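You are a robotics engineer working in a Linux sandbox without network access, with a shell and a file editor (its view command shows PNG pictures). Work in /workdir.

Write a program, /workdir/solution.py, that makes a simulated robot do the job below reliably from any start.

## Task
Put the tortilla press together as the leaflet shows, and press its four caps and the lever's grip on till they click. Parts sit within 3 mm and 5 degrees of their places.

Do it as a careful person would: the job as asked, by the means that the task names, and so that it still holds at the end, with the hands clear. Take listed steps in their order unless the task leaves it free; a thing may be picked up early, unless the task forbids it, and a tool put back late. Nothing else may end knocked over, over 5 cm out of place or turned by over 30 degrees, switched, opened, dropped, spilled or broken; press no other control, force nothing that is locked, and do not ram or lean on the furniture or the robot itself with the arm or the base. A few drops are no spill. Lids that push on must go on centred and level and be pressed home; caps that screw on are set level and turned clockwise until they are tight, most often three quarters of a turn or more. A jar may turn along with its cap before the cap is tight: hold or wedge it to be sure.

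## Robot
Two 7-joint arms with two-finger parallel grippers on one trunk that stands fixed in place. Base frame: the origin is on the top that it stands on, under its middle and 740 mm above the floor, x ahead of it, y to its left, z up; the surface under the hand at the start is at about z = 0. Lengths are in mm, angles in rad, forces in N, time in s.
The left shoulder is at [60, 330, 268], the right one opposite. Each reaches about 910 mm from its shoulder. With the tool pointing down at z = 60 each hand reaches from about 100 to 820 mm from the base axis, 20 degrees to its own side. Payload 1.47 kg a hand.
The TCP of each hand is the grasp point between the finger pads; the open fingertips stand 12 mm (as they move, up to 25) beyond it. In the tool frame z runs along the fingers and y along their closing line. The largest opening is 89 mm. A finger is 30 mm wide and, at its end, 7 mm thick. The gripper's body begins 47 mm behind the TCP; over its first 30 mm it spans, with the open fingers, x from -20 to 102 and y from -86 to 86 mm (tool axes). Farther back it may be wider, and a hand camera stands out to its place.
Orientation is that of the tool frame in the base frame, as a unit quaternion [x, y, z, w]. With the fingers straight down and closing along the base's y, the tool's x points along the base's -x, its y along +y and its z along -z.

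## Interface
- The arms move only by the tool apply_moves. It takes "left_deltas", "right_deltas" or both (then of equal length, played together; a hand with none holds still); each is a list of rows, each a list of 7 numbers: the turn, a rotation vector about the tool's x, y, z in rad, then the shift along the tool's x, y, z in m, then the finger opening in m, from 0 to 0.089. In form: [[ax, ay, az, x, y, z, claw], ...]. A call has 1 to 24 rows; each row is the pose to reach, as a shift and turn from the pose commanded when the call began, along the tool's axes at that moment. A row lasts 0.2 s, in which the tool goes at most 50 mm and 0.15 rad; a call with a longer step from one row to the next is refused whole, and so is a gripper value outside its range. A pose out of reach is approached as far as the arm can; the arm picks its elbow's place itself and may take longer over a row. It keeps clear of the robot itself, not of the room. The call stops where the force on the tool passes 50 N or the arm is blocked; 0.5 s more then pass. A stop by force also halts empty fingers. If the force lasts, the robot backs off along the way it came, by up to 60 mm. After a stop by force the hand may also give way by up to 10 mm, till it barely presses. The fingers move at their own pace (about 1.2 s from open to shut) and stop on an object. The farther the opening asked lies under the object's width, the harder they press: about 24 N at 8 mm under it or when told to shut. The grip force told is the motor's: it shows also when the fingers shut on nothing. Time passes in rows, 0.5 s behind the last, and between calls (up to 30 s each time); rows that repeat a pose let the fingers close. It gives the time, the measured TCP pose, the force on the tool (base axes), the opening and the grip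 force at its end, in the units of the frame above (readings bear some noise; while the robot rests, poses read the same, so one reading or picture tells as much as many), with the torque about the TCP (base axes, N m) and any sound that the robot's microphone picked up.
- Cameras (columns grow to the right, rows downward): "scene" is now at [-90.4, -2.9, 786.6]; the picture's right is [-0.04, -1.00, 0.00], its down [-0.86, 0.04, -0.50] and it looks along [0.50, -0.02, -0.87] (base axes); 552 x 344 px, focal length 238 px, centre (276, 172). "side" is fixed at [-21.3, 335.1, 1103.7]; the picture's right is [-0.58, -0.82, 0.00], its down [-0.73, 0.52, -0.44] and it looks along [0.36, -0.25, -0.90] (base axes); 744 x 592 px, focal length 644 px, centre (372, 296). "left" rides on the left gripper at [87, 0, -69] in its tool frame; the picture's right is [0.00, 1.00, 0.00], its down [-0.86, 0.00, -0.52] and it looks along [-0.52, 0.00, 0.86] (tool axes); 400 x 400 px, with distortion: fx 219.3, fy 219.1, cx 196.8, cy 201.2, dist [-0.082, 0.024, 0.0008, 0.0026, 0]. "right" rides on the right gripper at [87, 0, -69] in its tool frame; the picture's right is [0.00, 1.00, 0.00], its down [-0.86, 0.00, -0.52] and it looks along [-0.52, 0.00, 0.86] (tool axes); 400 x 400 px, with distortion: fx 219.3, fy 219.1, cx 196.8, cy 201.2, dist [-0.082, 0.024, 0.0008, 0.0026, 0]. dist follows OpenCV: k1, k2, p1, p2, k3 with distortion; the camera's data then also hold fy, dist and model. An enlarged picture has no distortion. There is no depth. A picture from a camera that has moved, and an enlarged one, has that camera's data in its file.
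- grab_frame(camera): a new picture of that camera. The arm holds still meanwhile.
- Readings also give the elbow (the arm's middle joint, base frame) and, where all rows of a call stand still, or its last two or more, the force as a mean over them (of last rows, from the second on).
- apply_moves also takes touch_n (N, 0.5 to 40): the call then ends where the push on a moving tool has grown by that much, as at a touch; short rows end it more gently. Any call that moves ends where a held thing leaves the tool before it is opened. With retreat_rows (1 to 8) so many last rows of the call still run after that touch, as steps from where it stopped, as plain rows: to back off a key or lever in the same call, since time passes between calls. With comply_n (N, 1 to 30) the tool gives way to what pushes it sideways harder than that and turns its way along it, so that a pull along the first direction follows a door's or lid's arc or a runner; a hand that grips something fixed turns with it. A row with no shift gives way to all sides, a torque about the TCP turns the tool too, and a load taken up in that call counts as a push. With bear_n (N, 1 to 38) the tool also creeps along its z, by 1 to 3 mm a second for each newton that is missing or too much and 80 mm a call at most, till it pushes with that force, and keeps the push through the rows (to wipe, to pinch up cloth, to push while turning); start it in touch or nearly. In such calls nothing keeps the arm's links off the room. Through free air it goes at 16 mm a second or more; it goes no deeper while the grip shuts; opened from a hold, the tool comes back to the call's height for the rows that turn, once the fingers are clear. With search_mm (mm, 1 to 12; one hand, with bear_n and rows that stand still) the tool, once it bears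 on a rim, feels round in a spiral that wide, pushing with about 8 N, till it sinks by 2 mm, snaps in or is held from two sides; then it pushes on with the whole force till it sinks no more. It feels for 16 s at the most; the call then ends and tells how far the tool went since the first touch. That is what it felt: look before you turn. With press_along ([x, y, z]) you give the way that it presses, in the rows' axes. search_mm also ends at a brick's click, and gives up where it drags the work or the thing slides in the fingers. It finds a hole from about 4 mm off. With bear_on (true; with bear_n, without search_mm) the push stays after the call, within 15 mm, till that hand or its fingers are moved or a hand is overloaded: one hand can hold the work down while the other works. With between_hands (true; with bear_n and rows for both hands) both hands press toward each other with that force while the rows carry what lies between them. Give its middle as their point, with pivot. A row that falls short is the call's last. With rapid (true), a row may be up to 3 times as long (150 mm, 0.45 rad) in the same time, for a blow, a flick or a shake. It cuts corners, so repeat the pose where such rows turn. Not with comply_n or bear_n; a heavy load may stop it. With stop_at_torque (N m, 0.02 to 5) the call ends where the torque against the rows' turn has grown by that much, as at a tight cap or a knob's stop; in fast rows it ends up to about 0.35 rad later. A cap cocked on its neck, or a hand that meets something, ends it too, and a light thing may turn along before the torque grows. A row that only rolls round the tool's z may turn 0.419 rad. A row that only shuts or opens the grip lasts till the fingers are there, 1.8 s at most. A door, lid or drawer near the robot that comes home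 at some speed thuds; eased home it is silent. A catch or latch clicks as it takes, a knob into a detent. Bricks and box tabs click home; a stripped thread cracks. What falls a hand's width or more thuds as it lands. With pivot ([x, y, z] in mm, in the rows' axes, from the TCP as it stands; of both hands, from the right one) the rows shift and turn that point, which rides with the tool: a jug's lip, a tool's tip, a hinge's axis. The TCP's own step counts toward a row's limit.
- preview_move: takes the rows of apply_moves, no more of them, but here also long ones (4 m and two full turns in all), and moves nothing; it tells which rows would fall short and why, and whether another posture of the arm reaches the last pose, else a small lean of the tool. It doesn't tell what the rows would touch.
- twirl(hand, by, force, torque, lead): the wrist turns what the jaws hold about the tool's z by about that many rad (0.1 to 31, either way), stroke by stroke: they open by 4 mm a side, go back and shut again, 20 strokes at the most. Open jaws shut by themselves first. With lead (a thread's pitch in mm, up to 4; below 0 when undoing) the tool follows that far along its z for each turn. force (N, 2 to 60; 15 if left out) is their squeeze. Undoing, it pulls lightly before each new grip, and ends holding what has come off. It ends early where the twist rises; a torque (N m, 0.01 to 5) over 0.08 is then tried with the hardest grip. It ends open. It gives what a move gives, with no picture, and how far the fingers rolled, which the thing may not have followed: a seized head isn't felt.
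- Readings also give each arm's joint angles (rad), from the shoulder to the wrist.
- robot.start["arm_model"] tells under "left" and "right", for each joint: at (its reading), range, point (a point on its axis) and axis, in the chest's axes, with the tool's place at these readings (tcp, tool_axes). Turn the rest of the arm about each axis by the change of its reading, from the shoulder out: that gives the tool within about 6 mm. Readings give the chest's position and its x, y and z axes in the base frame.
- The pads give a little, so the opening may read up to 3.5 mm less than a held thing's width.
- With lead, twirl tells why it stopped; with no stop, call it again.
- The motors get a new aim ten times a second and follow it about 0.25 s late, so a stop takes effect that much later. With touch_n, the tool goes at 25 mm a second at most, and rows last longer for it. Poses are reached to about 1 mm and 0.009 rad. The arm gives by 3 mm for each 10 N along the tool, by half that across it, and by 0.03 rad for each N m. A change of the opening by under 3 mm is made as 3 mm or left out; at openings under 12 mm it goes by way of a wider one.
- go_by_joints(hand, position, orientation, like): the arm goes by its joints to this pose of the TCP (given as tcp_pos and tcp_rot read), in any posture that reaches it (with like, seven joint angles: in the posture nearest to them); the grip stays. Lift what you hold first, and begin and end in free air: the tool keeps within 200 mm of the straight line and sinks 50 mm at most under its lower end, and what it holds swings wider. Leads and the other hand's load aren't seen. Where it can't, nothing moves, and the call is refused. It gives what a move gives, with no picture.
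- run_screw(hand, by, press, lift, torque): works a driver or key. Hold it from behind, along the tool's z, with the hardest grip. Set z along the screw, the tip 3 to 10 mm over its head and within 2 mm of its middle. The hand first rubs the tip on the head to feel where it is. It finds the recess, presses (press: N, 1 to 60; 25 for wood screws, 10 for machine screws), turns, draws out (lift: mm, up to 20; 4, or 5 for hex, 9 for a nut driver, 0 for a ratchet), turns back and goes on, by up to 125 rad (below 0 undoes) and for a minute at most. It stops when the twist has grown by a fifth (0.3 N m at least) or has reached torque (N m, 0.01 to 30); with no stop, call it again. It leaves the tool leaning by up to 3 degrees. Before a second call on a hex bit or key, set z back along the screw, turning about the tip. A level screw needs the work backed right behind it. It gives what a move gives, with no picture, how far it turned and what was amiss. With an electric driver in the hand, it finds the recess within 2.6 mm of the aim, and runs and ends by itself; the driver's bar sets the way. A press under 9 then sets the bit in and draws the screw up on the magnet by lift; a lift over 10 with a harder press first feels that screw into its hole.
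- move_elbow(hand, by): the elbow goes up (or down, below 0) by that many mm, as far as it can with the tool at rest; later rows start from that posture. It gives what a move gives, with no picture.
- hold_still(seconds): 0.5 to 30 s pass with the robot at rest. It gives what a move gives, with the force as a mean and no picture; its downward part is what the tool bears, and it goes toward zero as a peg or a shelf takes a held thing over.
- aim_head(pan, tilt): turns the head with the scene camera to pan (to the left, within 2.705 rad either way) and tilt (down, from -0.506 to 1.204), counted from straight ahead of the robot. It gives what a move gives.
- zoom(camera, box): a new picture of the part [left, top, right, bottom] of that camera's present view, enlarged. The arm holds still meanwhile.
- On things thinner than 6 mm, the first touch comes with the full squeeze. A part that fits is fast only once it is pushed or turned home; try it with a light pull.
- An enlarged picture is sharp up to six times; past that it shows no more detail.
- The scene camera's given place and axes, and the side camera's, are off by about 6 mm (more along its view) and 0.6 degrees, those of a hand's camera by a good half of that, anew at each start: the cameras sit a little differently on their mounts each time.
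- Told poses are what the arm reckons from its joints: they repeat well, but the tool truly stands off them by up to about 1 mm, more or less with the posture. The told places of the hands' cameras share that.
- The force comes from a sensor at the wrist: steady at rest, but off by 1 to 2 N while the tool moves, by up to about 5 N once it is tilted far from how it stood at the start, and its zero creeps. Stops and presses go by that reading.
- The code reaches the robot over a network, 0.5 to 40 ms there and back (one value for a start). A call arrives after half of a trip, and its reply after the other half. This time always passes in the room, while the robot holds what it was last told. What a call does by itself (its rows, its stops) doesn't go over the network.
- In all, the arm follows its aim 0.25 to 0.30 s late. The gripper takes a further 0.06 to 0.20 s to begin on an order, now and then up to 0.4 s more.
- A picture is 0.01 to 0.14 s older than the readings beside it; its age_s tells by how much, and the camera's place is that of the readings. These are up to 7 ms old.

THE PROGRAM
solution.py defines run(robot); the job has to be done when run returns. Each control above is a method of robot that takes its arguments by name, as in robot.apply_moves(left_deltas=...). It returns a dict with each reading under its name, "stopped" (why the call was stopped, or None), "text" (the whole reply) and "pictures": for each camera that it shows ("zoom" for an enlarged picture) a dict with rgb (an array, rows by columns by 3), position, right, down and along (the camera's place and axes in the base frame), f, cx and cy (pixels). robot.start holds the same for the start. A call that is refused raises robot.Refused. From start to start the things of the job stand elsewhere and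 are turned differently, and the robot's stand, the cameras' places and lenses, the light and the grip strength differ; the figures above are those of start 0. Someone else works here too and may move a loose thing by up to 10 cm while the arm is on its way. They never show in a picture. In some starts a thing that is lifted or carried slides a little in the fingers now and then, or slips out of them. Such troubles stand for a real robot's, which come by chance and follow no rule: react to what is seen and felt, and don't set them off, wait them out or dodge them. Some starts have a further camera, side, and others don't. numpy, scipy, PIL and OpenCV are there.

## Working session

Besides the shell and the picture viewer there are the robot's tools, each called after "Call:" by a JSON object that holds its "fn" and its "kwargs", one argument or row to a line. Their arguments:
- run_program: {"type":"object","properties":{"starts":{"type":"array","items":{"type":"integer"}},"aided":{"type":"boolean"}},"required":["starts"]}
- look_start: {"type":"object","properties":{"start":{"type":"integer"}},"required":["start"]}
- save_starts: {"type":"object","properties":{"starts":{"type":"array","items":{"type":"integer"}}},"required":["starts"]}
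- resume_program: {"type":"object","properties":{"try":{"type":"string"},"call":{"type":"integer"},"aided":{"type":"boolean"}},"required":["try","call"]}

Start 0 reads:
t: 0.0
left_tcp_pos: [366.1, 138.8, 318.1]
left_tcp_rot: [-0.001, 1.0, 0.0, 0.0]
left_force: [0.0, 0.0, 0.0]
left_ft_torque: [0.0, 0.0, 0.0]
left_grip_width: 89.0
left_grasp_force: 0.0
left_joint angles: [1.07, -0.445, -0.412, 2.171, -0.176, 1.384, -2.412]
left_elbow: [39.0, 413.1, 553.0]
right_tcp_pos: [406.3, -221.3, 320.4]
right_tcp_rot: [0.0, 1.0, 0.0, 0.0]
right_force: [0.0, 0.0, 0.0]
right_ft_torque: [0.0, 0.0, 0.0]
right_grip_width: 89.0
right_grasp_force: 0.0
right_joint angles: [1.358, -0.625, -0.784, 2.142, -0.429, 1.482, -2.423]
right_elbow: [66.9, -476.1, 526.7]
chest position: [0.1, -0.1, 268.1]
chest axes: [[1.0, 0.0004, 0.0], [-0.0004, 1.0, 0.0], [0.0, 0.0, 1.0]]
head pan, tilt: [-0.042, 1.045]
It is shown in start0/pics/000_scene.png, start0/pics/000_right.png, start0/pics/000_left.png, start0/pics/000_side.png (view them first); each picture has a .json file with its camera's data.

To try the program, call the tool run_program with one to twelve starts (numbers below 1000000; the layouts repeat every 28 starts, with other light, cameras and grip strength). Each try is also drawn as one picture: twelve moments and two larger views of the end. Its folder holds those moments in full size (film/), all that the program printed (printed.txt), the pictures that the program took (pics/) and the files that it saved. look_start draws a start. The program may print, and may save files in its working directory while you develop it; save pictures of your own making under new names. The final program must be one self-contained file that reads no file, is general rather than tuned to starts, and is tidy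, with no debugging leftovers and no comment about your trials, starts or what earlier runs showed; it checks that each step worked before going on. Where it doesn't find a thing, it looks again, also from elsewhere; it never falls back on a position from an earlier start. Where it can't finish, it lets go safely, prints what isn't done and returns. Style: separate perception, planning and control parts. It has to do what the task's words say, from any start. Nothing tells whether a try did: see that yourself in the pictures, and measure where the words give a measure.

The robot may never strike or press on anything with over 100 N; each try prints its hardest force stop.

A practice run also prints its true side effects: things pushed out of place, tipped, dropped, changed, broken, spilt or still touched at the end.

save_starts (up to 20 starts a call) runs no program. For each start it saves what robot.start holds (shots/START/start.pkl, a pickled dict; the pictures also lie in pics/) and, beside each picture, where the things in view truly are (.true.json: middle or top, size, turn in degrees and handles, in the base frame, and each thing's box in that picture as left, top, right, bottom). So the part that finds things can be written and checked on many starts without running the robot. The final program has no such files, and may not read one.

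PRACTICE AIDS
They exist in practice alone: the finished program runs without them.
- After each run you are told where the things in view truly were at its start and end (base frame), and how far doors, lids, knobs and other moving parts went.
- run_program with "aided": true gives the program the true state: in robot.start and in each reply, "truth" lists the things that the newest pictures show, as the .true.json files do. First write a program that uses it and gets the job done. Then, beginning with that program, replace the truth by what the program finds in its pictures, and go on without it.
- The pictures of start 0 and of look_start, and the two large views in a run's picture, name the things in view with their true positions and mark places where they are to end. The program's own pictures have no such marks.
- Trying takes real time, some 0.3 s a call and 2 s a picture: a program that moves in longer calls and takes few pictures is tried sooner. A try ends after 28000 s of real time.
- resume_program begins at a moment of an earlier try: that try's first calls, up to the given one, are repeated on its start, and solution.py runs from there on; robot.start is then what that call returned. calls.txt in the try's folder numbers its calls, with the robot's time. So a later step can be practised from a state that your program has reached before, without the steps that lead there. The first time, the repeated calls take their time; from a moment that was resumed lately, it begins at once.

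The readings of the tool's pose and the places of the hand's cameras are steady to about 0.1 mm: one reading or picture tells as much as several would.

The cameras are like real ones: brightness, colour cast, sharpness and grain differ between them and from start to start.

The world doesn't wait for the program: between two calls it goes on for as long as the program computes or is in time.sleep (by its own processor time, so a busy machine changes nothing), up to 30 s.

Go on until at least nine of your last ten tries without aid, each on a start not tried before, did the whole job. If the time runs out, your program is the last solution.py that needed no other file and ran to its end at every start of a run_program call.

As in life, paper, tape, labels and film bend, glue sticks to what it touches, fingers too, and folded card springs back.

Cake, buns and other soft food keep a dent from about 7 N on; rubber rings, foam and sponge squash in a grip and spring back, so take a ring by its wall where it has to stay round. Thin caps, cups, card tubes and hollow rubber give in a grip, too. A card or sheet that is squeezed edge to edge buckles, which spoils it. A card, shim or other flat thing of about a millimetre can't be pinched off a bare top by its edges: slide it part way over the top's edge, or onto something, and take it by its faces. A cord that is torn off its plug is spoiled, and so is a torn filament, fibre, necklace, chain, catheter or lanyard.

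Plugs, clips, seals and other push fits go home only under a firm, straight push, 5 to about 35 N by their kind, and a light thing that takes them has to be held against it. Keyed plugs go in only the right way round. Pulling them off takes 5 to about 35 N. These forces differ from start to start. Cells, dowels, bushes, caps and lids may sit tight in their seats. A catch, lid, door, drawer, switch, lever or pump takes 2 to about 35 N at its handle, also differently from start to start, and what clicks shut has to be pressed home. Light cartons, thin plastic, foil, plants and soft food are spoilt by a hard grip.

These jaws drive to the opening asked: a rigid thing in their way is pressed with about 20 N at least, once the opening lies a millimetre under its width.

```bash
cd /workdir; ls -laR . | head -50; cat start0/pics/*.json; nproc; free -g; python3 -c "import cv2, scipy, numpy; print(cv2.__version__, scipy.__version__, numpy.__version__)"
```

```text
.:
total 16
drwxr-xr-x  4 agent agent 4096 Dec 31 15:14 .
drwxr-xr-x 22 root  root  4096 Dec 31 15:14 ..
drwxr-xr-x  2 agent agent 4096 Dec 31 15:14 pics
drwxr-xr-x  3 agent agent 4096 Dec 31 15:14 start0

./pics:
total 8
drwxr-xr-x 2 agent agent 4096 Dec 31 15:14 .
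drwxr-xr-x 4 agent agent 4096 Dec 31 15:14 ..

./start0:
total 12
drwxr-xr-x 3 agent agent 4096 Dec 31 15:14 .
drwxr-xr-x 4 agent agent 4096 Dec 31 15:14 ..
drwxr-xr-x 2 agent agent 4096 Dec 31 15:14 pics

./start0/pics:
total 1400
drwxr-xr-x 2 agent agent   4096 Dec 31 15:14 .
drwxr-xr-x 3 agent agent   4096 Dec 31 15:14 ..
-rw-r--r-- 1 agent agent    267 Jan  1  1970 000_left.json
-rw-r--r-- 1 agent agent 221444 Jan  1  1970 000_left.png
-rw-r--r-- 1 agent agent    266 Jan  1  1970 000_right.json
-rw-r--r-- 1 agent agent 196903 Jan  1  1970 000_right.png
-rw-r--r-- 1 agent agent    194 Jan  1  1970 000_scene.json
-rw-r--r-- 1 agent agent 311918 Jan  1  1970 000_scene.png
-rw-r--r-- 1 agent agent    196 Jan  1  1970 000_side.json
-rw-r--r-- 1 agent agent 665597 Jan  1  1970 000_side.png
{"position": [278.6, 138.9, 387.7], "right": [0.0001, 1.0, -0.0001], "down": [0.8562, -0.0, 0.5167], "along": [0.5167, -0.0002, -0.8562], "f": 219.3, "cx": 196.8, "cy": 201.2, "fy": 219.1, "dist": [-0.082, 0.024, 0.0008, 0.0026, 0], "model": "radial", "age_s": 0.032}{"position": [320.3, -220.8, 390.4], "right": [0.0012, 1.0, -0.0001], "down": [0.856, -0.001, 0.517], "along": [0.517, -0.0006, -0.856], "f": 219.3, "cx": 196.8, "cy": 201.2, "fy": 219.1, "dist": [-0.082, 0.024, 0.0008, 0.0026, 0], "model": "radial", "age_s": 0.041}{"position": [-90.4, -2.9, 786.6], "right": [-0.0412, -0.9992, 0.0], "down": [-0.8645, 0.0357, -0.5014], "along": [0.501, -0.0207, -0.8652], "f": 238.0, "cx": 276.0, "cy": 172.0, "age_s": 0.044}{"position": [-21.3, 335.1, 1103.7], "right": [-0.5791, -0.8152, 0.0], "down": [-0.7335, 0.521, -0.4366], "along": [0.3559, -0.2528, -0.8997], "f": 644.1, "cx": 372.0, "cy": 296.0, "age_s": 0.097}2
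               total        used        free      shared  buff/cache   available
Mem:               3           0           3           0           0           3
Swap:              0           0           0
4.12.0 1.16.1 2.3.5
```

View /workdir/start0/pics/000_scene.png

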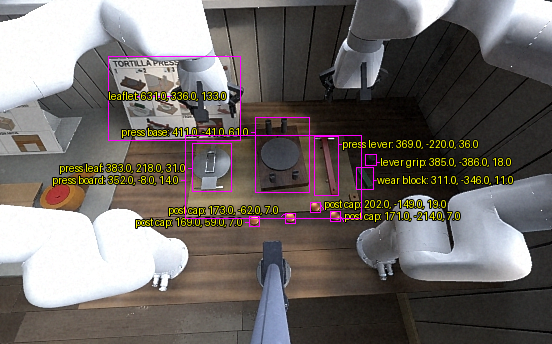

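View /workdir/start0/pics/000_side.png

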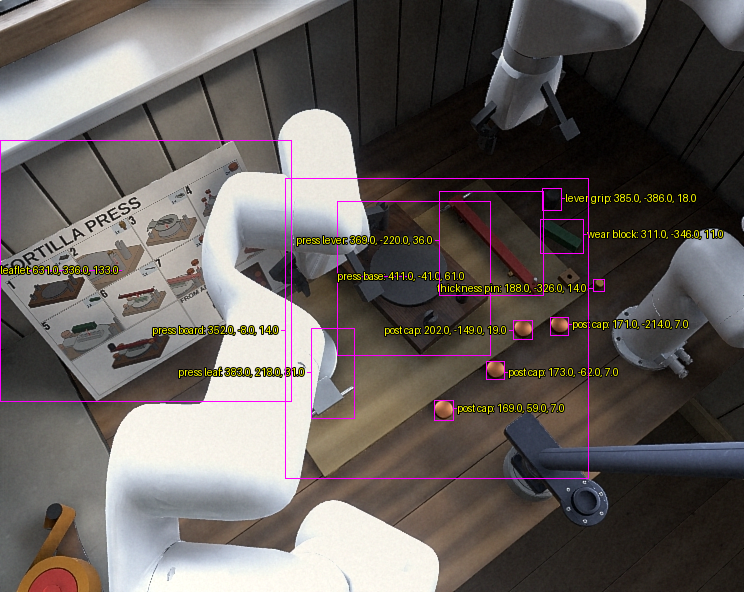

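View /workdir/start0/pics/000_left.png

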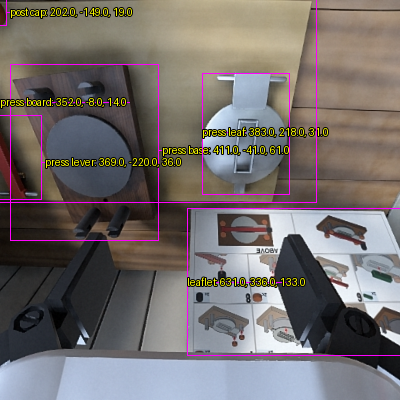

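View /workdir/start0/pics/000_right.png

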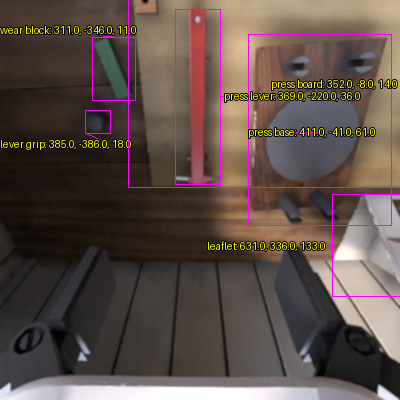

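Call:
{"fn": "save_starts", "kwargs": {
  "starts": [0,1,2,3,4,5,6,7,8,9,10,11,12,13,14,15,16,17,18,19]
}}

```text
shots/0: start.pkl, pics/000_scene.true.json, pics/000_right.true.json, pics/000_left.true.json, pics/000_side.true.json
shots/1: start.pkl, pics/000_scene.true.json, pics/000_right.true.json, pics/000_left.true.json, pics/000_side.true.json
shots/2: start.pkl, pics/000_scene.true.json, pics/000_right.true.json, pics/000_left.true.json, pics/000_side.true.json
shots/3: start.pkl, pics/000_scene.true.json, pics/000_right.true.json, pics/000_left.true.json, pics/000_side.true.json
shots/4: start.pkl, pics/000_scene.true.json, pics/000_right.true.json, pics/000_left.true.json, pics/000_side.true.json
shots/5: start.pkl, pics/000_scene.true.json, pics/000_right.true.json, pics/000_left.true.json, pics/000_side.true.json
shots/6: start.pkl, pics/000_scene.true.json, pics/000_right.true.json, pics/000_left.true.json, pics/000_side.true.json
shots/7: start.pkl, pics/000_scene.true.json, pics/000_right.true.json, pics/000_left.true.json, pics/000_side.true.json
shots/8: start.pkl, pics/000_scene.true.json, pics/000_right.true.json, pics/000_left.true.json, pics/000_side.true.json
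shots/9: start.pkl, pics/000_scene.true.json, pics/000_right.true.json, pics/000_left.true.json, pics/000_side.true.json
shots/10: start.pkl, pics/000_scene.true.json, pics/000_right.true.json, pics/000_left.true.json, pics/000_side.true.json
shots/11: start.pkl, pics/000_scene.true.json, pics/000_right.true.json, pics/000_left.true.json, pics/000_side.true.json
shots/12: start.pkl, pics/000_scene.true.json, pics/000_right.true.json, pics/000_left.true.json, pics/000_side.true.json
shots/13: start.pkl, pics/000_scene.true.json, pics/000_right.true.json, pics/000_left.true.json, pics/000_side.true.json
shots/14: start.pkl, pics/000_scene.true.json, pics/000_right.true.json, pics/000_left.true.json, pics/000_side.true.json
shots/15: start.pkl, pics/000_scene.true.json, pics/000_right.true.json, pics/000_left.true.json, pics/000_side.true.json
shots/16: start.pkl, pics/000_scene.true.json, pics/000_right.true.json, pics/000_left.true.json, pics/000_side.true.json
shots/17: start.pkl, pics/000_scene.true.json, pics/000_right.true.json, pics/000_left.true.json, pics/000_side.true.json
shots/18: start.pkl, pics/000_scene.true.json, pics/000_right.true.json, pics/000_left.true.json, pics/000_side.true.json
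shots/19: start.pkl, pics/000_scene.true.json, pics/000_right.true.json, pics/000_left.true.json, pics/000_side.true.json
```

Call:
{"fn": "save_starts", "kwargs": {
  "starts": [20,21,22,23,24,25,26,27]
}}

```text
shots/20: start.pkl, pics/000_scene.true.json, pics/000_right.true.json, pics/000_left.true.json, pics/000_side.true.json
shots/21: start.pkl, pics/000_scene.true.json, pics/000_right.true.json, pics/000_left.true.json, pics/000_side.true.json
shots/22: start.pkl, pics/000_scene.true.json, pics/000_right.true.json, pics/000_left.true.json, pics/000_side.true.json
shots/23: start.pkl, pics/000_scene.true.json, pics/000_right.true.json, pics/000_left.true.json, pics/000_side.true.json
shots/24: start.pkl, pics/000_scene.true.json, pics/000_right.true.json, pics/000_left.true.json, pics/000_side.true.json
shots/25: start.pkl, pics/000_scene.true.json, pics/000_right.true.json, pics/000_left.true.json, pics/000_side.true.json
shots/26: start.pkl, pics/000_scene.true.json, pics/000_right.true.json, pics/000_left.true.json, pics/000_side.true.json
shots/27: start.pkl, pics/000_scene.true.json, pics/000_right.true.json, pics/000_left.true.json, pics/000_side.true.json
```

Call:
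{"fn": "look_start", "kwargs": {
  "start": 1
}}

```text
t: 0.0
left_tcp_pos: [371.0, 277.6, 345.7]
left_tcp_rot: [-0.001, 1.0, 0.003, 0.001]
left_force: [0.0, 0.0, 0.0]
left_ft_torque: [0.0, 0.0, 0.0]
left_grip_width: 88.9
left_grasp_force: 0.0
left_joint angles: [1.4, -0.908, -0.733, 2.162, -0.567, 1.716, -2.337]
left_elbow: [58.8, 539.9, 479.0]
right_tcp_pos: [385.8, -67.8, 322.2]
right_tcp_rot: [0.001, 1.0, 0.0, 0.0]
right_force: [0.0, 0.0, 0.0]
right_ft_torque: [0.0, 0.0, 0.0]
right_grip_width: 88.9
right_grasp_force: 0.0
right_joint angles: [0.648, -0.209, 0.026, 1.991, 0.005, 1.358, -2.468]
right_elbow: [52.0, -335.0, 565.9]
chest position: [-0.0, -0.1, 268.1]
chest axes: [[1.0, 0.0, 0.0], [0.0, 1.0, 0.0], [0.0, 0.0, 1.0]]
head pan, tilt: [0.14, 1.073]
pictures: runs/003_start1/pics/000_scene.png, runs/003_start1/pics/000_right.png, runs/003_start1/pics/000_left.png, runs/003_start1/pics/000_side.png
```

```bash
cd /workdir; cat shots/0/pics/000_side.true.json; echo; cat shots/0/pics/000_scene.true.json; echo; python3 -c "
import pickle
d=pickle.load(open('shots/0/start.pkl','rb'))
for k,v in d.items():
    if k=='pictures':
        for c,p in v.items(): print(c,{a:(b.shape if a=='rgb' else b) for a,b in p.items()})
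    else: print(k,':',v)
"
```

```text
{"time_s": 0.0, "things": [{"name": "press base", "centre": [411.0, -41.0, 61.0], "size": [265.0, 170.0, 98.0], "yaw": 5.0, "tilt": 0, "foot_top_z": [12.0, 110.0], "box": [337, 201, 490, 355]}, {"name": "thickness pin", "centre": [188.0, -326.0, 14.0], "size": [16.0, 16.0, 27.0], "yaw": -86.0, "tilt": 0, "foot_top_z": [0.0, 27.0], "box": [593, 279, 604, 291]}, {"name": "press leaf", "centre": [383.0, 218.0, 31.0], "size": [202.0, 144.0, 18.0], "yaw": 0.0, "tilt": 0, "foot_top_z": [22.0, 40.0], "box": [311, 328, 354, 418]}, {"name": "wear block", "centre": [311.0, -346.0, 11.0], "size": [80.0, 22.0, 22.0], "yaw": -164.0, "tilt": 0, "foot_top_z": [0.0, 22.0], "box": [540, 219, 583, 253]}, {"name": "press lever", "centre": [369.0, -220.0, 36.0], "size": [254.0, 82.0, 32.0], "yaw": 0.0, "tilt": 0, "foot_top_z": [20.0, 52.0], "box": [439, 191, 543, 295]}, {"name": "post cap", "centre": [171.0, -214.0, 7.0], "size": [31.0, 31.0, 14.0], "yaw": -81.0, "tilt": 0, "foot_top_z": [0.0, 14.0], "box": [550, 317, 568, 335]}, {"name": "post cap", "centre": [202.0, -149.0, 19.0], "size": [31.0, 31.0, 14.0], "yaw": -109.0, "tilt": 0, "foot_top_z": [12.0, 26.0], "box": [513, 320, 532, 339]}, {"name": "post cap", "centre": [173.0, -62.0, 7.0], "size": [31.0, 31.0, 14.0], "yaw": 99.0, "tilt": 0, "foot_top_z": [0.0, 14.0], "box": [486, 361, 504, 379]}, {"name": "post cap", "centre": [169.0, 59.0, 7.0], "size": [31.0, 31.0, 14.0], "yaw": 119.0, "tilt": 0, "foot_top_z": [0.0, 14.0], "box": [434, 400, 453, 420]}, {"name": "lever grip", "centre": [385.0, -386.0, 18.0], "size": [32.0, 32.0, 36.0], "yaw": -17.0, "tilt": 0, "foot_top_z": [0.0, 36.0], "box": [542, 188, 561, 210]}, {"name": "press board", "centre": [352.0, -8.0, 14.0], "size": [600.0, 320.0, 28.0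], "yaw": -90.0, "tilt": 0, "foot_top_z": [0.0, 28.0], "box": [285, 178, 588, 478]}, {"name": "leaflet", "centre": [631.0, 336.0, 133.0], "size": [420.0, 193.0, 265.0], "yaw": -90.0, "tilt": 0, "foot_top_z": [0.0, 265.0], "box": [0, 140, 291, 401]}]}
{"time_s": 0.0, "things": [{"name": "press base", "centre": [411.0, -41.0, 61.0], "size": [265.0, 170.0, 98.0], "yaw": 5.0, "tilt": 0, "foot_top_z": [12.0, 110.0], "box": [255, 117, 309, 192]}, {"name": "thickness pin", "centre": [188.0, -326.0, 14.0], "size": [16.0, 16.0, 27.0], "yaw": -86.0, "tilt": 0, "foot_top_z": [0.0, 27.0]}, {"name": "press leaf", "centre": [383.0, 218.0, 31.0], "size": [202.0, 144.0, 18.0], "yaw": 0.0, "tilt": 0, "foot_top_z": [22.0, 40.0], "box": [192, 143, 231, 191]}, {"name": "wear block", "centre": [311.0, -346.0, 11.0], "size": [80.0, 22.0, 22.0], "yaw": -164.0, "tilt": 0, "foot_top_z": [0.0, 22.0], "box": [356, 167, 373, 189]}, {"name": "press lever", "centre": [369.0, -220.0, 36.0], "size": [254.0, 82.0, 32.0], "yaw": 0.0, "tilt": 0, "foot_top_z": [20.0, 52.0], "box": [314, 136, 338, 195]}, {"name": "post cap", "centre": [171.0, -214.0, 7.0], "size": [31.0, 31.0, 14.0], "yaw": -81.0, "tilt": 0, "foot_top_z": [0.0, 14.0], "box": [330, 211, 340, 221]}, {"name": "post cap", "centre": [202.0, -149.0, 19.0], "size": [31.0, 31.0, 14.0], "yaw": -109.0, "tilt": 0, "foot_top_z": [12.0, 26.0], "box": [310, 202, 320, 212]}, {"name": "post cap", "centre": [173.0, -62.0, 7.0], "size": [31.0, 31.0, 14.0], "yaw": 99.0, "tilt": 0, "foot_top_z": [0.0, 14.0], "box": [285, 213, 295, 223]}, {"name": "post cap", "centre": [169.0, 59.0, 7.0], "size": [31.0, 31.0, 14.0], "yaw": 119.0, "tilt": 0, "foot_top_z": [0.0, 14.0], "box": [249, 216, 259, 226]}, {"name": "lever grip", "centre": [385.0, -386.0, 18.0], "size": [32.0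, 32.0, 36.0], "yaw": -17.0, "tilt": 0, "foot_top_z": [0.0, 36.0], "box": [365, 154, 376, 165]}, {"name": "press board", "centre": [352.0, -8.0, 14.0], "size": [600.0, 320.0, 28.0], "yaw": -90.0, "tilt": 0, "foot_top_z": [0.0, 28.0], "box": [185, 135, 361, 218]}, {"name": "leaflet", "centre": [631.0, 336.0, 133.0], "size": [420.0, 193.0, 265.0], "yaw": -90.0, "tilt": 0, "foot_top_z": [0.0, 265.0], "box": [108, 56, 240, 140]}]}
stopped : None
text : t: 0.0
left_tcp_pos: [366.1, 138.8, 318.1]
left_tcp_rot: [-0.001, 1.0, 0.0, 0.0]
left_force: [0.0, 0.0, 0.0]
left_ft_torque: [0.0, 0.0, 0.0]
left_grip_width: 89.0
left_grasp_force: 0.0
left_joint angles: [1.07, -0.445, -0.412, 2.171, -0.176, 1.384, -2.412]
left_elbow: [39.0, 413.1, 553.0]
right_tcp_pos: [406.3, -221.3, 320.4]
right_tcp_rot: [0.0, 1.0, 0.0, 0.0]
right_force: [0.0, 0.0, 0.0]
right_ft_torque: [0.0, 0.0, 0.0]
right_grip_width: 89.0
right_grasp_force: 0.0
right_joint angles: [1.358, -0.625, -0.784, 2.142, -0.429, 1.482, -2.423]
right_elbow: [66.9, -476.1, 526.7]
chest position: [0.1, -0.1, 268.1]
chest axes: [[1.0, 0.0004, 0.0], [-0.0004, 1.0, 0.0], [0.0, 0.0, 1.0]]
head pan, tilt: [-0.042, 1.045]
t : 0.0
left_tcp_pos : [366.1, 138.8, 318.1]
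left_tcp_rot : [-0.001, 1.0, 0.0, 0.0]
left_force : [0.0, 0.0, 0.0]
left_ft_torque : [0.0, 0.0, 0.0]
left_grip_width : 89.0
left_grasp_force : 0.0
left_joint angles : [1.07, -0.445, -0.412, 2.171, -0.176, 1.384, -2.412]
left_elbow : [39.0, 413.1, 553.0]
right_tcp_pos : [406.3, -221.3, 320.4]
right_tcp_rot : [0.0, 1.0, 0.0, 0.0]
right_force : [0.0, 0.0, 0.0]
right_ft_torque : [0.0, 0.0, 0.0]
right_grip_width : 89.0
right_grasp_force : 0.0
right_joint angles : [1.358, -0.625, -0.784, 2.142, -0.429, 1.482, -2.423]
right_elbow : [66.9, -476.1, 526.7]
chest position : [0.1, -0.1, 268.1]
chest axes : [[1.0, 0.0004, 0.0], [-0.0004, 1.0, 0.0], [0.0, 0.0, 1.0]]
head pan, tilt : [-0.042, 1.045]
scene {'position': array([-90.4,  -2.9, 786.6]), 'right': array([-0.0412, -0.9992,  0.    ]), 'down': array([-0.8645,  0.0357, -0.5014]), 'along': array([ 0.501 , -0.0207, -0.8652]), 'f': 238.0, 'cx': 276.0, 'cy': 172.0, 'age_s': 0.044, 'rgb': (344, 552, 3)}
right {'position': array([ 320.3, -220.8,  390.4]), 'right': array([ 1.2e-03,  1.0e+00, -1.0e-04]), 'down': array([ 0.856, -0.001,  0.517]), 'along': array([ 5.17e-01, -6.00e-04, -8.56e-01]), 'f': 219.3, 'cx': 196.8, 'cy': 201.2, 'fy': 219.1, 'dist': array([-0.082 ,  0.024 ,  0.0008,  0.0026,  0.    ]), 'model': 'radial', 'age_s': 0.041, 'rgb': (400, 400, 3)}
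left {'position': array([278.6, 138.9, 387.7]), 'right': array([ 1.e-04,  1.e+00, -1.e-04]), 'down': array([ 0.8562, -0.    ,  0.5167]), 'along': array([ 5.167e-01, -2.000e-04, -8.562e-01]), 'f': 219.3, 'cx': 196.8, 'cy': 201.2, 'fy': 219.1, 'dist': array([-0.082 ,  0.024 ,  0.0008,  0.0026,  0.    ]), 'model': 'radial', 'age_s': 0.032, 'rgb': (400, 400, 3)}
side {'position': array([ -21.3,  335.1, 1103.7]), 'right': array([-0.5791, -0.8152,  0.    ]), 'down': array([-0.7335,  0.521 , -0.4366]), 'along': array([ 0.3559, -0.2528, -0.8997]), 'f': 644.1, 'cx': 372.0, 'cy': 296.0, 'age_s': 0.097, 'rgb': (592, 744, 3)}
arm_model : {'left': {'at': [1.07041, -0.44471, -0.41103, 2.17154, -0.17558, 1.3844, -2.41239], 'range': [[-3.05433, 3.05433], [-2.02458, 2.05949], [-3.05433, 3.05433], [-0.05236, 3.15905], [-3.05433, 3.05433], [-1.65806, 3.10669], [-3.05433, 3.05433]], 'point': [[60.0, 330.0, 0.0], [60.0, 330.0, 0.0], [-0.5, 440.6, 264.5], [38.8, 412.5, 285.2], [309.5, 189.2, 296.9], [309.5, 189.2, 296.9], [366.3, 138.6, 199.9]], 'axis': [[0.0, 0.0, -1.0], [0.8774, 0.4797, 0.0], [0.2064, -0.3774, -0.9028], [0.6312, 0.7563, -0.1719], [-0.7334, 0.6542, 0.1849], [0.6656, 0.7463, -0.0003], [-0.0001, 0.0004, 1.0]], 'slides': [False, False, False, False, False, False, False], 'tcp': [366.3, 138.5, 50.1], 'tool_axes': [[-1.0, -0.0009, -0.0001], [-0.0009, 1.0, -0.0004], [0.0001, -0.0004, -1.0]]}, 'right': {'at': [1.35856, -0.62553, -0.78435, 2.14117, -0.42865, 1.48196, -2.42252], 'range': [[-3.05433, 3.05433], [-2.02458, 2.05949], [-3.05433, 3.05433], [-0.05236, 3.15905], [-3.05433, 3.05433], [-1.65806, 3.10669], [-3.05433, 3.05433]], 'point': [[60.0, -330.0, 0.0], [60.0, -330.0, 0.0], [23.9, -497.7, 237.6], [66.5, -476.1, 259.3], [349.1, -271.4, 299.1], [349.1, -271.4, 299.1], [406.3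, -221.4, 202.1]], 'axis': [[0.0, 0.0, 1.0], [-0.9776, 0.2106, 0.0], [-0.1233, -0.5724, 0.8107], [-0.5715, 0.7088, 0.4135], [0.7495, 0.6561, -0.0888], [-0.6587, 0.7524, -0.0005], [0.0003, -0.0005, -1.0]], 'slides': [False, False, False, False, False, False, False], 'tcp': [406.3, -221.5, 52.3], 'tool_axes': [[-1.0, 0.0001, -0.0003], [0.0001, 1.0, -0.0005], [0.0003, -0.0005, -1.0]]}}
```

View /workdir/runs/003_start1/pics/000_side.png

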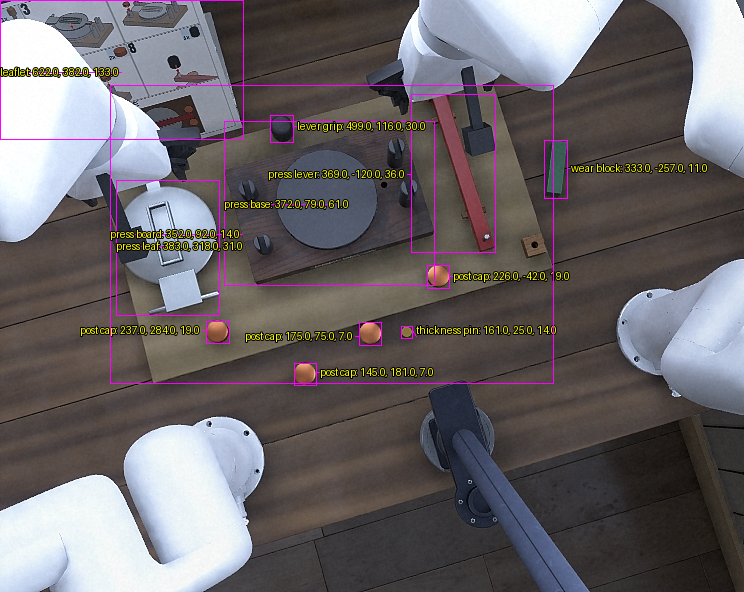

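View /workdir/runs/003_start1/pics/000_scene.png

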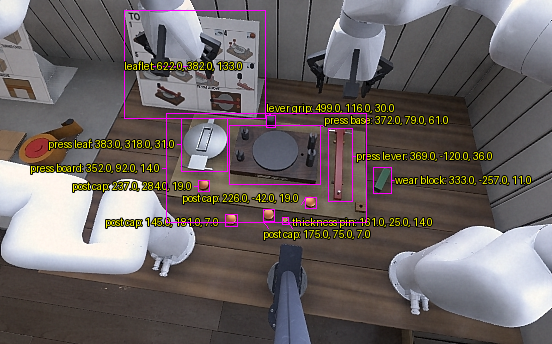

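```bash
cd /workdir; mkdir -p dev; cat > dev/tab.py <<'E'
import json,glob,pickle
for s in range(28):
    th={}
    best=None
    for f in glob.glob(f'shots/{s}/pics/*.true.json'):
        t=json.load(open(f))['things']
        if best is None or len(t)>len(best): best=t
    d=pickle.load(open(f'shots/{s}/start.pkl','rb'))
    print('---',s,list(d['pictures']),d['left_tcp_pos'],d['right_tcp_pos'],d['chest position'], d['head pan, tilt'])
    for t in best:
        print('  ',t['name'].ljust(14),t['centre'],t['size'],t['yaw'],t['tilt'],t['foot_top_z'],{k:v for k,v in t.items() if k not in('name','centre','size','yaw','tilt','foot_top_z','box')} or '')
E
python3 dev/tab.py > dev/tab.txt; for n in "^---" "press base" "press leaf" "press lever" "press board" leaflet; do grep "$n" dev/tab.txt; done
```

```text
--- 0 ['scene', 'right', 'left', 'side'] [366.1, 138.8, 318.1] [406.3, -221.3, 320.4] [0.1, -0.1, 268.1] [-0.042, 1.045]
--- 1 ['scene', 'right', 'left', 'side'] [371.0, 277.6, 345.7] [385.8, -67.8, 322.2] [-0.0, -0.1, 268.1] [0.14, 1.073]
--- 2 ['scene', 'right', 'left', 'side'] [378.2, 101.1, 325.3] [408.6, -217.5, 286.8] [-0.1, -0.1, 267.9] [0.122, 1.148]
--- 3 ['scene', 'right', 'left', 'side'] [377.8, 267.1, 353.5] [448.4, -111.6, 284.5] [-0.0, 0.1, 268.1] [0.162, 1.077]
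--- 4 ['scene', 'right', 'left', 'side'] [318.7, 31.2, 373.9] [371.8, -276.0, 373.8] [-0.1, -0.0, 268.0] [-0.166, 1.072]
--- 5 ['scene', 'right', 'left', 'side'] [374.5, 115.7, 317.2] [395.2, -239.9, 273.4] [-0.1, -0.0, 268.1] [-0.265, 1.056]
--- 6 ['scene', 'right', 'left', 'side'] [439.8, 145.6, 268.7] [413.4, -208.1, 280.2] [-0.1, -0.0, 268.1] [0.051, 1.063]
--- 7 ['scene', 'right', 'left', 'side'] [432.0, 166.5, 284.6] [425.1, -183.3, 271.0] [-0.1, 0.1, 268.1] [-0.108, 1.094]
--- 8 ['scene', 'right', 'left', 'side'] [433.7, 161.5, 264.0] [355.6, -164.2, 329.0] [-0.1, 0.0, 268.2] [-0.124, 1.068]
--- 9 ['scene', 'right', 'left', 'side'] [381.5, 90.0, 327.0] [394.3, -242.4, 284.7] [-0.1, 0.2, 267.9] [-0.232, 1.08]
--- 10 ['scene', 'right', 'left', 'side'] [355.9, 295.9, 334.3] [388.9, -48.0, 317.4] [-0.1, -0.1, 268.1] [0.019, 1.091]
--- 11 ['scene', 'right', 'left', 'side'] [371.3, 122.4, 370.9] [428.1, -175.8, 264.8] [-0.1, -0.1, 268.0] [-0.117, 1.122]
--- 12 ['scene', 'right', 'left', 'side'] [410.4, 373.1, 303.1] [463.5, 5.1, 365.3] [0.1, 0.0, 268.1] [0.056, 1.091]
--- 13 ['scene', 'right', 'left', 'side'] [358.1, 158.0, 359.6] [452.8, -225.2, 268.2] [-0.1, 0.1, 268.1] [-0.049, 1.063]
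--- 14 ['scene', 'right', 'left', 'side'] [395.2, 315.5, 300.7] [448.9, -112.2, 280.2] [-0.1, 0.0, 267.9] [-0.01, 1.047]
--- 15 ['scene', 'right', 'left', 'side'] [369.1, 131.5, 352.0] [341.6, -191.5, 359.1] [-0.1, -0.0, 267.9] [-0.105, 1.087]
--- 16 ['scene', 'right', 'left', 'side'] [403.6, 226.7, 272.2] [484.0, -117.6, 280.4] [0.1, 0.1, 268.2] [-0.168, 1.063]
--- 17 ['scene', 'right', 'left', 'side'] [404.4, 530.0, 357.3] [496.2, -2.5, 309.9] [0.1, -0.1, 268.0] [0.087, 1.136]
--- 18 ['scene', 'right', 'left', 'side'] [379.4, 95.0, 357.9] [422.9, -325.6, 290.1] [-0.0, 0.1, 268.0] [-0.075, 1.058]
--- 19 ['scene', 'right', 'left', 'side'] [412.8, 209.1, 265.5] [412.6, -209.8, 323.6] [0.1, -0.0, 268.1] [-0.218, 1.093]
--- 20 ['scene', 'right', 'left', 'side'] [426.1, 179.7, 280.3] [371.7, -123.6, 373.6] [-0.0, 0.1, 268.0] [0.161, 1.096]
--- 21 ['scene', 'right', 'left', 'side'] [449.9, 107.7, 285.0] [396.9, -237.5, 303.6] [-0.1, 0.1, 268.1] [-0.112, 1.101]
--- 22 ['scene', 'right', 'left', 'side'] [474.6, 406.2, 300.6] [462.3, -7.2, 331.2] [0.1, -0.0, 267.9] [0.079, 1.084]
--- 23 ['scene', 'right', 'left', 'side'] [361.6, 149.6, 372.9] [375.9, -110.7, 311.8] [-0.2, -0.0, 268.0] [0.138, 1.103]
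--- 24 ['scene', 'right', 'left', 'side'] [380.5, 92.7, 346.2] [485.7, -357.0, 283.1] [-0.1, 0.1, 268.0] [0.051, 1.063]
--- 25 ['scene', 'right', 'left', 'side'] [388.4, 44.8, 301.9] [397.1, -352.0, 312.7] [0.0, 0.1, 267.9] [-0.108, 1.089]
--- 26 ['scene', 'right', 'left', 'side'] [462.4, 22.9, 324.0] [464.8, -334.3, 269.6] [0.0, 0.0, 268.3] [-0.183, 1.079]
--- 27 ['scene', 'right', 'left', 'side'] [317.4, 42.9, 373.7] [376.0, -269.5, 299.4] [-0.1, 0.0, 267.9] [-0.007, 1.094]
   press base     [411.0, -41.0, 61.0] [265.0, 170.0, 98.0] 5.0 0 [12.0, 110.0] 
   press base     [372.0, 79.0, 61.0] [265.0, 170.0, 98.0] -90.0 0 [12.0, 110.0] 
   press base     [322.0, 30.0, 61.0] [265.0, 170.0, 98.0] -90.0 0 [12.0, 110.0] 
   press base     [356.0, 93.0, 61.0] [265.0, 170.0, 98.0] -90.0 0 [12.0, 110.0] 
   press base     [372.0, -120.0, 61.0] [265.0, 170.0, 98.0] -90.0 0 [12.0, 110.0] 
   press base     [372.0, -120.0, 61.0] [265.0, 170.0, 98.0] -90.0 0 [12.0, 110.0] 
   press base     [372.0, -70.0, 61.0] [265.0, 170.0, 98.0] -90.0 0 [12.0, 110.0] 
   press base     [372.0, -20.0, 61.0] [265.0, 170.0, 98.0] -90.0 0 [12.0, 110.0] 
   press base     [372.0, 29.0, 61.0] [265.0, 170.0, 98.0] -90.0 0 [12.0, 110.0] 
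   press base     [365.0, -54.0, 61.0] [265.0, 170.0, 98.0] -90.0 0 [12.0, 110.0] 
   press base     [372.0, 80.0, 61.0] [265.0, 170.0, 98.0] -90.0 0 [12.0, 110.0] 
   press base     [313.0, -89.0, 61.0] [265.0, 170.0, 98.0] -89.0 0 [12.0, 110.0] 
   press base     [372.0, 80.0, 61.0] [265.0, 170.0, 98.0] -90.0 0 [12.0, 110.0] 
   press base     [372.0, 30.0, 61.0] [265.0, 170.0, 98.0] -90.0 0 [12.0, 110.0] 
   press base     [423.0, 47.0, 61.0] [265.0, 170.0, 98.0] 169.0 0 [12.0, 110.0] 
   press base     [372.0, 29.0, 61.0] [265.0, 170.0, 98.0] -90.0 0 [12.0, 110.0] 
   press base     [369.0, -17.0, 61.0] [265.0, 170.0, 98.0] -89.0 0 [12.0, 110.0] 
   press base     [321.0, 89.0, 61.0] [265.0, 170.0, 98.0] -90.0 0 [12.0, 110.0] 
   press base     [372.0, -70.0, 61.0] [265.0, 170.0, 98.0] -90.0 0 [12.0, 110.0] 
   press base     [372.0, -20.0, 61.0] [265.0, 170.0, 98.0] -90.0 0 [12.0, 110.0] 
   press base     [372.0, 80.0, 61.0] [265.0, 170.0, 98.0] -90.0 0 [12.0, 110.0] 
   press base     [368.0, 1.0, 61.0] [265.0, 170.0, 98.0] -90.0 0 [12.0, 110.0] 
   press base     [382.0, 26.0, 59.0] [265.0, 170.0, 98.0] -3.0 1 [8.0, 111.0] 
   press base     [372.0, 30.0, 61.0] [265.0, 170.0, 98.0] -90.0 0 [12.0, 110.0] 
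   press base     [465.0, -69.0, 59.0] [265.0, 170.0, 98.0] -3.0 1 [7.0, 111.0] 
   press base     [372.0, -21.0, 61.0] [265.0, 170.0, 98.0] -90.0 0 [12.0, 110.0] 
   press base     [400.0, -53.0, 61.0] [265.0, 170.0, 98.0] 3.0 0 [12.0, 110.0] 
   press base     [372.0, -20.0, 61.0] [265.0, 170.0, 98.0] -90.0 0 [12.0, 110.0] 
   press leaf     [383.0, 218.0, 31.0] [202.0, 144.0, 18.0] 0.0 0 [22.0, 40.0] 
   press leaf     [383.0, 318.0, 31.0] [202.0, 144.0, 18.0] 0.0 0 [22.0, 40.0] 
   press leaf     [333.0, 268.0, 31.0] [202.0, 144.0, 18.0] 0.0 0 [22.0, 40.0] 
   press leaf     [380.0, 326.0, 31.0] [202.0, 144.0, 18.0] 0.0 0 [22.0, 40.0] 
   press leaf     [383.0, 118.0, 31.0] [202.0, 144.0, 18.0] 0.0 0 [22.0, 40.0] 
   press leaf     [383.0, 118.0, 31.0] [202.0, 144.0, 18.0] 0.0 0 [22.0, 40.0] 
   press leaf     [383.0, 168.0, 31.0] [202.0, 144.0, 18.0] 0.0 0 [22.0, 40.0] 
   press leaf     [383.0, 218.0, 31.0] [202.0, 144.0, 18.0] 0.0 0 [22.0, 40.0] 
   press leaf     [383.0, 268.0, 31.0] [202.0, 144.0, 18.0] 0.0 0 [22.0, 40.0] 
   press leaf     [377.0, 185.0, 31.0] [202.0, 144.0, 18.0] 0.0 0 [22.0, 40.0] 
   press leaf     [383.0, 318.0, 31.0] [202.0, 144.0, 18.0] 0.0 0 [22.0, 40.0] 
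   press leaf     [322.0, 150.0, 31.0] [202.0, 144.0, 18.0] 1.0 0 [22.0, 40.0] 
   press leaf     [383.0, 318.0, 31.0] [202.0, 144.0, 18.0] 0.0 0 [22.0, 40.0] 
   press leaf     [383.0, 268.0, 31.0] [202.0, 144.0, 18.0] 0.0 0 [22.0, 40.0] 
   press leaf     [383.0, 318.0, 31.0] [202.0, 144.0, 18.0] 0.0 0 [22.0, 40.0] 
   press leaf     [383.0, 268.0, 31.0] [202.0, 144.0, 18.0] 0.0 0 [22.0, 40.0] 
   press leaf     [377.0, 222.0, 31.0] [202.0, 144.0, 18.0] 1.0 0 [22.0, 40.0] 
   press leaf     [332.0, 327.0, 31.0] [202.0, 144.0, 18.0] 0.0 0 [22.0, 40.0] 
   press leaf     [383.0, 168.0, 31.0] [202.0, 144.0, 18.0] 0.0 0 [22.0, 40.0] 
   press leaf     [383.0, 218.0, 31.0] [202.0, 144.0, 18.0] 0.0 0 [22.0, 40.0] 
   press leaf     [383.0, 318.0, 31.0] [202.0, 144.0, 18.0] 0.0 0 [22.0, 40.0] 
   press leaf     [380.0, 239.0, 31.0] [202.0, 144.0, 18.0] 0.0 0 [22.0, 40.0] 
   press leaf     [333.0, 318.0, 31.0] [202.0, 144.0, 18.0] 0.0 0 [22.0, 40.0] 
   press leaf     [383.0, 268.0, 31.0] [202.0, 144.0, 18.0] 0.0 0 [22.0, 40.0] 
   press leaf     [383.0, 218.0, 31.0] [202.0, 144.0, 18.0] 0.0 0 [22.0, 40.0] 
   press leaf     [383.0, 218.0, 31.0] [202.0, 144.0, 18.0] 0.0 0 [22.0, 40.0] 
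   press leaf     [383.0, 218.0, 31.0] [202.0, 144.0, 18.0] 0.0 0 [22.0, 40.0] 
   press leaf     [383.0, 218.0, 31.0] [202.0, 144.0, 18.0] 0.0 0 [22.0, 40.0] 
   press lever    [369.0, -220.0, 36.0] [254.0, 82.0, 32.0] 0.0 0 [20.0, 52.0] 
   press lever    [369.0, -120.0, 36.0] [254.0, 82.0, 32.0] 0.0 0 [20.0, 52.0] 
   press lever    [319.0, -170.0, 36.0] [254.0, 82.0, 32.0] 0.0 0 [20.0, 52.0] 
   press lever    [365.0, -112.0, 36.0] [254.0, 82.0, 32.0] 0.0 0 [20.0, 52.0] 
   press lever    [369.0, -320.0, 36.0] [254.0, 82.0, 32.0] 0.0 0 [20.0, 52.0] 
   press lever    [369.0, -320.0, 36.0] [254.0, 82.0, 32.0] 0.0 0 [20.0, 52.0] 
   press lever    [369.0, -270.0, 36.0] [254.0, 82.0, 32.0] 0.0 0 [20.0, 52.0] 
   press lever    [369.0, -220.0, 36.0] [254.0, 82.0, 32.0] 0.0 0 [20.0, 52.0] 
   press lever    [369.0, -170.0, 36.0] [254.0, 82.0, 32.0] 0.0 0 [20.0, 52.0] 
   press lever    [361.0, -253.0, 36.0] [254.0, 82.0, 32.0] 0.0 0 [20.0, 52.0] 
   press lever    [369.0, -120.0, 36.0] [254.0, 82.0, 32.0] 0.0 0 [20.0, 52.0] 
   press lever    [313.0, -289.0, 36.0] [254.0, 82.0, 32.0] 1.0 0 [20.0, 52.0] 
   press lever    [369.0, -120.0, 36.0] [254.0, 82.0, 32.0] 0.0 0 [20.0, 52.0] 
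   press lever    [369.0, -170.0, 36.0] [254.0, 82.0, 32.0] 0.0 0 [20.0, 52.0] 
   press lever    [369.0, -120.0, 36.0] [254.0, 82.0, 32.0] 0.0 0 [20.0, 52.0] 
   press lever    [369.0, -170.0, 36.0] [254.0, 82.0, 32.0] 0.0 0 [20.0, 52.0] 
   press lever    [368.0, -217.0, 36.0] [254.0, 82.0, 32.0] 1.0 0 [20.0, 52.0] 
   press lever    [318.0, -111.0, 36.0] [254.0, 82.0, 32.0] 0.0 0 [20.0, 52.0] 
   press lever    [369.0, -270.0, 36.0] [254.0, 82.0, 32.0] 0.0 0 [20.0, 52.0] 
   press lever    [369.0, -220.0, 36.0] [254.0, 82.0, 32.0] 0.0 0 [20.0, 52.0] 
   press lever    [369.0, -120.0, 36.0] [254.0, 82.0, 32.0] 0.0 0 [20.0, 52.0] 
   press lever    [365.0, -199.0, 36.0] [254.0, 82.0, 32.0] 0.0 0 [20.0, 52.0] 
   press lever    [319.0, -120.0, 36.0] [254.0, 82.0, 32.0] 0.0 0 [20.0, 52.0] 
   press lever    [369.0, -170.0, 36.0] [254.0, 82.0, 32.0] 0.0 0 [20.0, 52.0] 
   press lever    [369.0, -220.0, 36.0] [254.0, 82.0, 32.0] 0.0 0 [20.0, 52.0] 
   press lever    [369.0, -220.0, 36.0] [254.0, 82.0, 32.0] 0.0 0 [20.0, 52.0] 
   press lever    [369.0, -220.0, 36.0] [254.0, 82.0, 32.0] 0.0 0 [20.0, 52.0] 
   press lever    [369.0, -220.0, 36.0] [254.0, 82.0, 32.0] 0.0 0 [20.0, 52.0] 
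   press board    [352.0, -8.0, 14.0] [600.0, 320.0, 28.0] -90.0 0 [0.0, 28.0] 
   press board    [352.0, 92.0, 14.0] [600.0, 320.0, 28.0] -90.0 0 [0.0, 28.0] 
   press board    [302.0, 42.0, 14.0] [600.0, 320.0, 28.0] -90.0 0 [0.0, 28.0] 
   press board    [349.0, 100.0, 14.0] [600.0, 320.0, 28.0] -90.0 0 [0.0, 28.0] 
   press board    [352.0, -108.0, 14.0] [600.0, 320.0, 28.0] -90.0 0 [0.0, 28.0] 
   press board    [352.0, -108.0, 14.0] [600.0, 320.0, 28.0] -90.0 0 [0.0, 28.0] 
   press board    [352.0, -58.0, 14.0] [600.0, 320.0, 28.0] -90.0 0 [0.0, 28.0] 
   press board    [352.0, -8.0, 14.0] [600.0, 320.0, 28.0] -90.0 0 [0.0, 28.0] 
   press board    [352.0, 42.0, 14.0] [600.0, 320.0, 28.0] -90.0 0 [0.0, 28.0] 
   press board    [345.0, -41.0, 14.0] [600.0, 320.0, 28.0] -90.0 0 [0.0, 28.0] 
   press board    [352.0, 92.0, 14.0] [600.0, 320.0, 28.0] -90.0 0 [0.0, 28.0] 
   press board    [293.0, -77.0, 14.0] [600.0, 320.0, 28.0] -89.0 0 [0.0, 28.0] 
   press board    [352.0, 92.0, 14.0] [600.0, 320.0, 28.0] -90.0 0 [0.0, 28.0] 
   press board    [352.0, 42.0, 14.0] [600.0, 320.0, 28.0] -90.0 0 [0.0, 28.0] 
   press board    [352.0, 92.0, 14.0] [600.0, 320.0, 28.0] -90.0 0 [0.0, 28.0] 
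   press board    [352.0, 42.0, 14.0] [600.0, 320.0, 28.0] -90.0 0 [0.0, 28.0] 
   press board    [349.0, -5.0, 14.0] [600.0, 320.0, 28.0] -89.0 0 [0.0, 28.0] 
   press board    [301.0, 101.0, 14.0] [600.0, 320.0, 28.0] -90.0 0 [0.0, 28.0] 
   press board    [352.0, -58.0, 14.0] [600.0, 320.0, 28.0] -90.0 0 [0.0, 28.0] 
   press board    [352.0, -8.0, 14.0] [600.0, 320.0, 28.0] -90.0 0 [0.0, 28.0] 
   press board    [352.0, 92.0, 14.0] [600.0, 320.0, 28.0] -90.0 0 [0.0, 28.0] 
   press board    [348.0, 13.0, 14.0] [600.0, 320.0, 28.0] -90.0 0 [0.0, 28.0] 
   press board    [302.0, 92.0, 14.0] [600.0, 320.0, 28.0] -90.0 0 [0.0, 28.0] 
   press board    [352.0, 42.0, 14.0] [600.0, 320.0, 28.0] -90.0 0 [0.0, 28.0] 
   press board    [352.0, -8.0, 14.0] [600.0, 320.0, 28.0] -90.0 0 [0.0, 28.0] 
   press board    [352.0, -8.0, 14.0] [600.0, 320.0, 28.0] -90.0 0 [0.0, 28.0] 
   press board    [352.0, -8.0, 14.0] [600.0, 320.0, 28.0] -90.0 0 [0.0, 28.0] 
   press board    [352.0, -8.0, 14.0] [600.0, 320.0, 28.0] -90.0 0 [0.0, 28.0] 
   leaflet        [631.0, 336.0, 133.0] [420.0, 193.0, 265.0] -90.0 0 [0.0, 265.0] 
   leaflet        [622.0, 382.0, 133.0] [420.0, 193.0, 265.0] -90.0 0 [0.0, 265.0] 
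   leaflet        [572.0, 332.0, 133.0] [420.0, 193.0, 265.0] -90.0 0 [0.0, 265.0] 
   leaflet        [629.0, 386.0, 133.0] [420.0, 193.0, 265.0] -91.0 0 [0.0, 265.0] 
   leaflet        [627.0, 186.0, 133.0] [420.0, 193.0, 265.0] -89.0 0 [0.0, 265.0] 
   leaflet        [622.0, 182.0, 133.0] [420.0, 193.0, 265.0] -90.0 0 [0.0, 265.0] 
   leaflet        [630.0, 285.0, 133.0] [420.0, 193.0, 265.0] -88.0 0 [0.0, 265.0] 
   leaflet        [622.0, 282.0, 133.0] [420.0, 193.0, 265.0] -90.0 0 [0.0, 265.0] 
   leaflet        [633.0, 335.0, 133.0] [420.0, 193.0, 265.0] -89.0 0 [0.0, 265.0] 
   leaflet        [629.0, 237.0, 133.0] [420.0, 193.0, 265.0] -92.0 0 [0.0, 265.0] 
   leaflet        [631.0, 396.0, 133.0] [420.0, 193.0, 265.0] -91.0 0 [0.0, 265.0] 
   leaflet        [572.0, 232.0, 133.0] [420.0, 193.0, 265.0] -90.0 0 [0.0, 265.0] 
   leaflet        [632.0, 311.0, 133.0] [420.0, 193.0, 265.0] -90.0 0 [0.0, 265.0] 
   leaflet        [622.0, 332.0, 133.0] [420.0, 193.0, 265.0] -90.0 0 [0.0, 265.0] 
   leaflet        [622.0, 382.0, 133.0] [420.0, 193.0, 265.0] -90.0 0 [0.0, 265.0] 
   leaflet        [628.0, 332.0, 133.0] [420.0, 193.0, 265.0] -91.0 0 [0.0, 265.0] 
   leaflet        [622.0, 282.0, 133.0] [420.0, 193.0, 265.0] -90.0 0 [0.0, 265.0] 
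   leaflet        [572.0, 382.0, 133.0] [420.0, 193.0, 265.0] -90.0 0 [0.0, 265.0] 
   leaflet        [622.0, 232.0, 133.0] [420.0, 193.0, 265.0] -90.0 0 [0.0, 265.0] 
   leaflet        [622.0, 282.0, 133.0] [420.0, 193.0, 265.0] -90.0 0 [0.0, 265.0] 
   leaflet        [627.0, 384.0, 133.0] [420.0, 193.0, 265.0] -91.0 0 [0.0, 265.0] 
   leaflet        [633.0, 302.0, 133.0] [420.0, 193.0, 265.0] -90.0 0 [0.0, 265.0] 
   leaflet        [572.0, 382.0, 133.0] [420.0, 193.0, 265.0] -90.0 0 [0.0, 265.0] 
   leaflet        [622.0, 332.0, 133.0] [420.0, 193.0, 265.0] -90.0 0 [0.0, 265.0] 
   leaflet        [622.0, 282.0, 133.0] [420.0, 193.0, 265.0] -90.0 0 [0.0, 265.0] 
   leaflet        [632.0, 276.0, 133.0] [420.0, 193.0, 265.0] -90.0 0 [0.0, 265.0] 
   leaflet        [625.0, 298.0, 133.0] [420.0, 193.0, 265.0] -90.0 0 [0.0, 265.0] 
```

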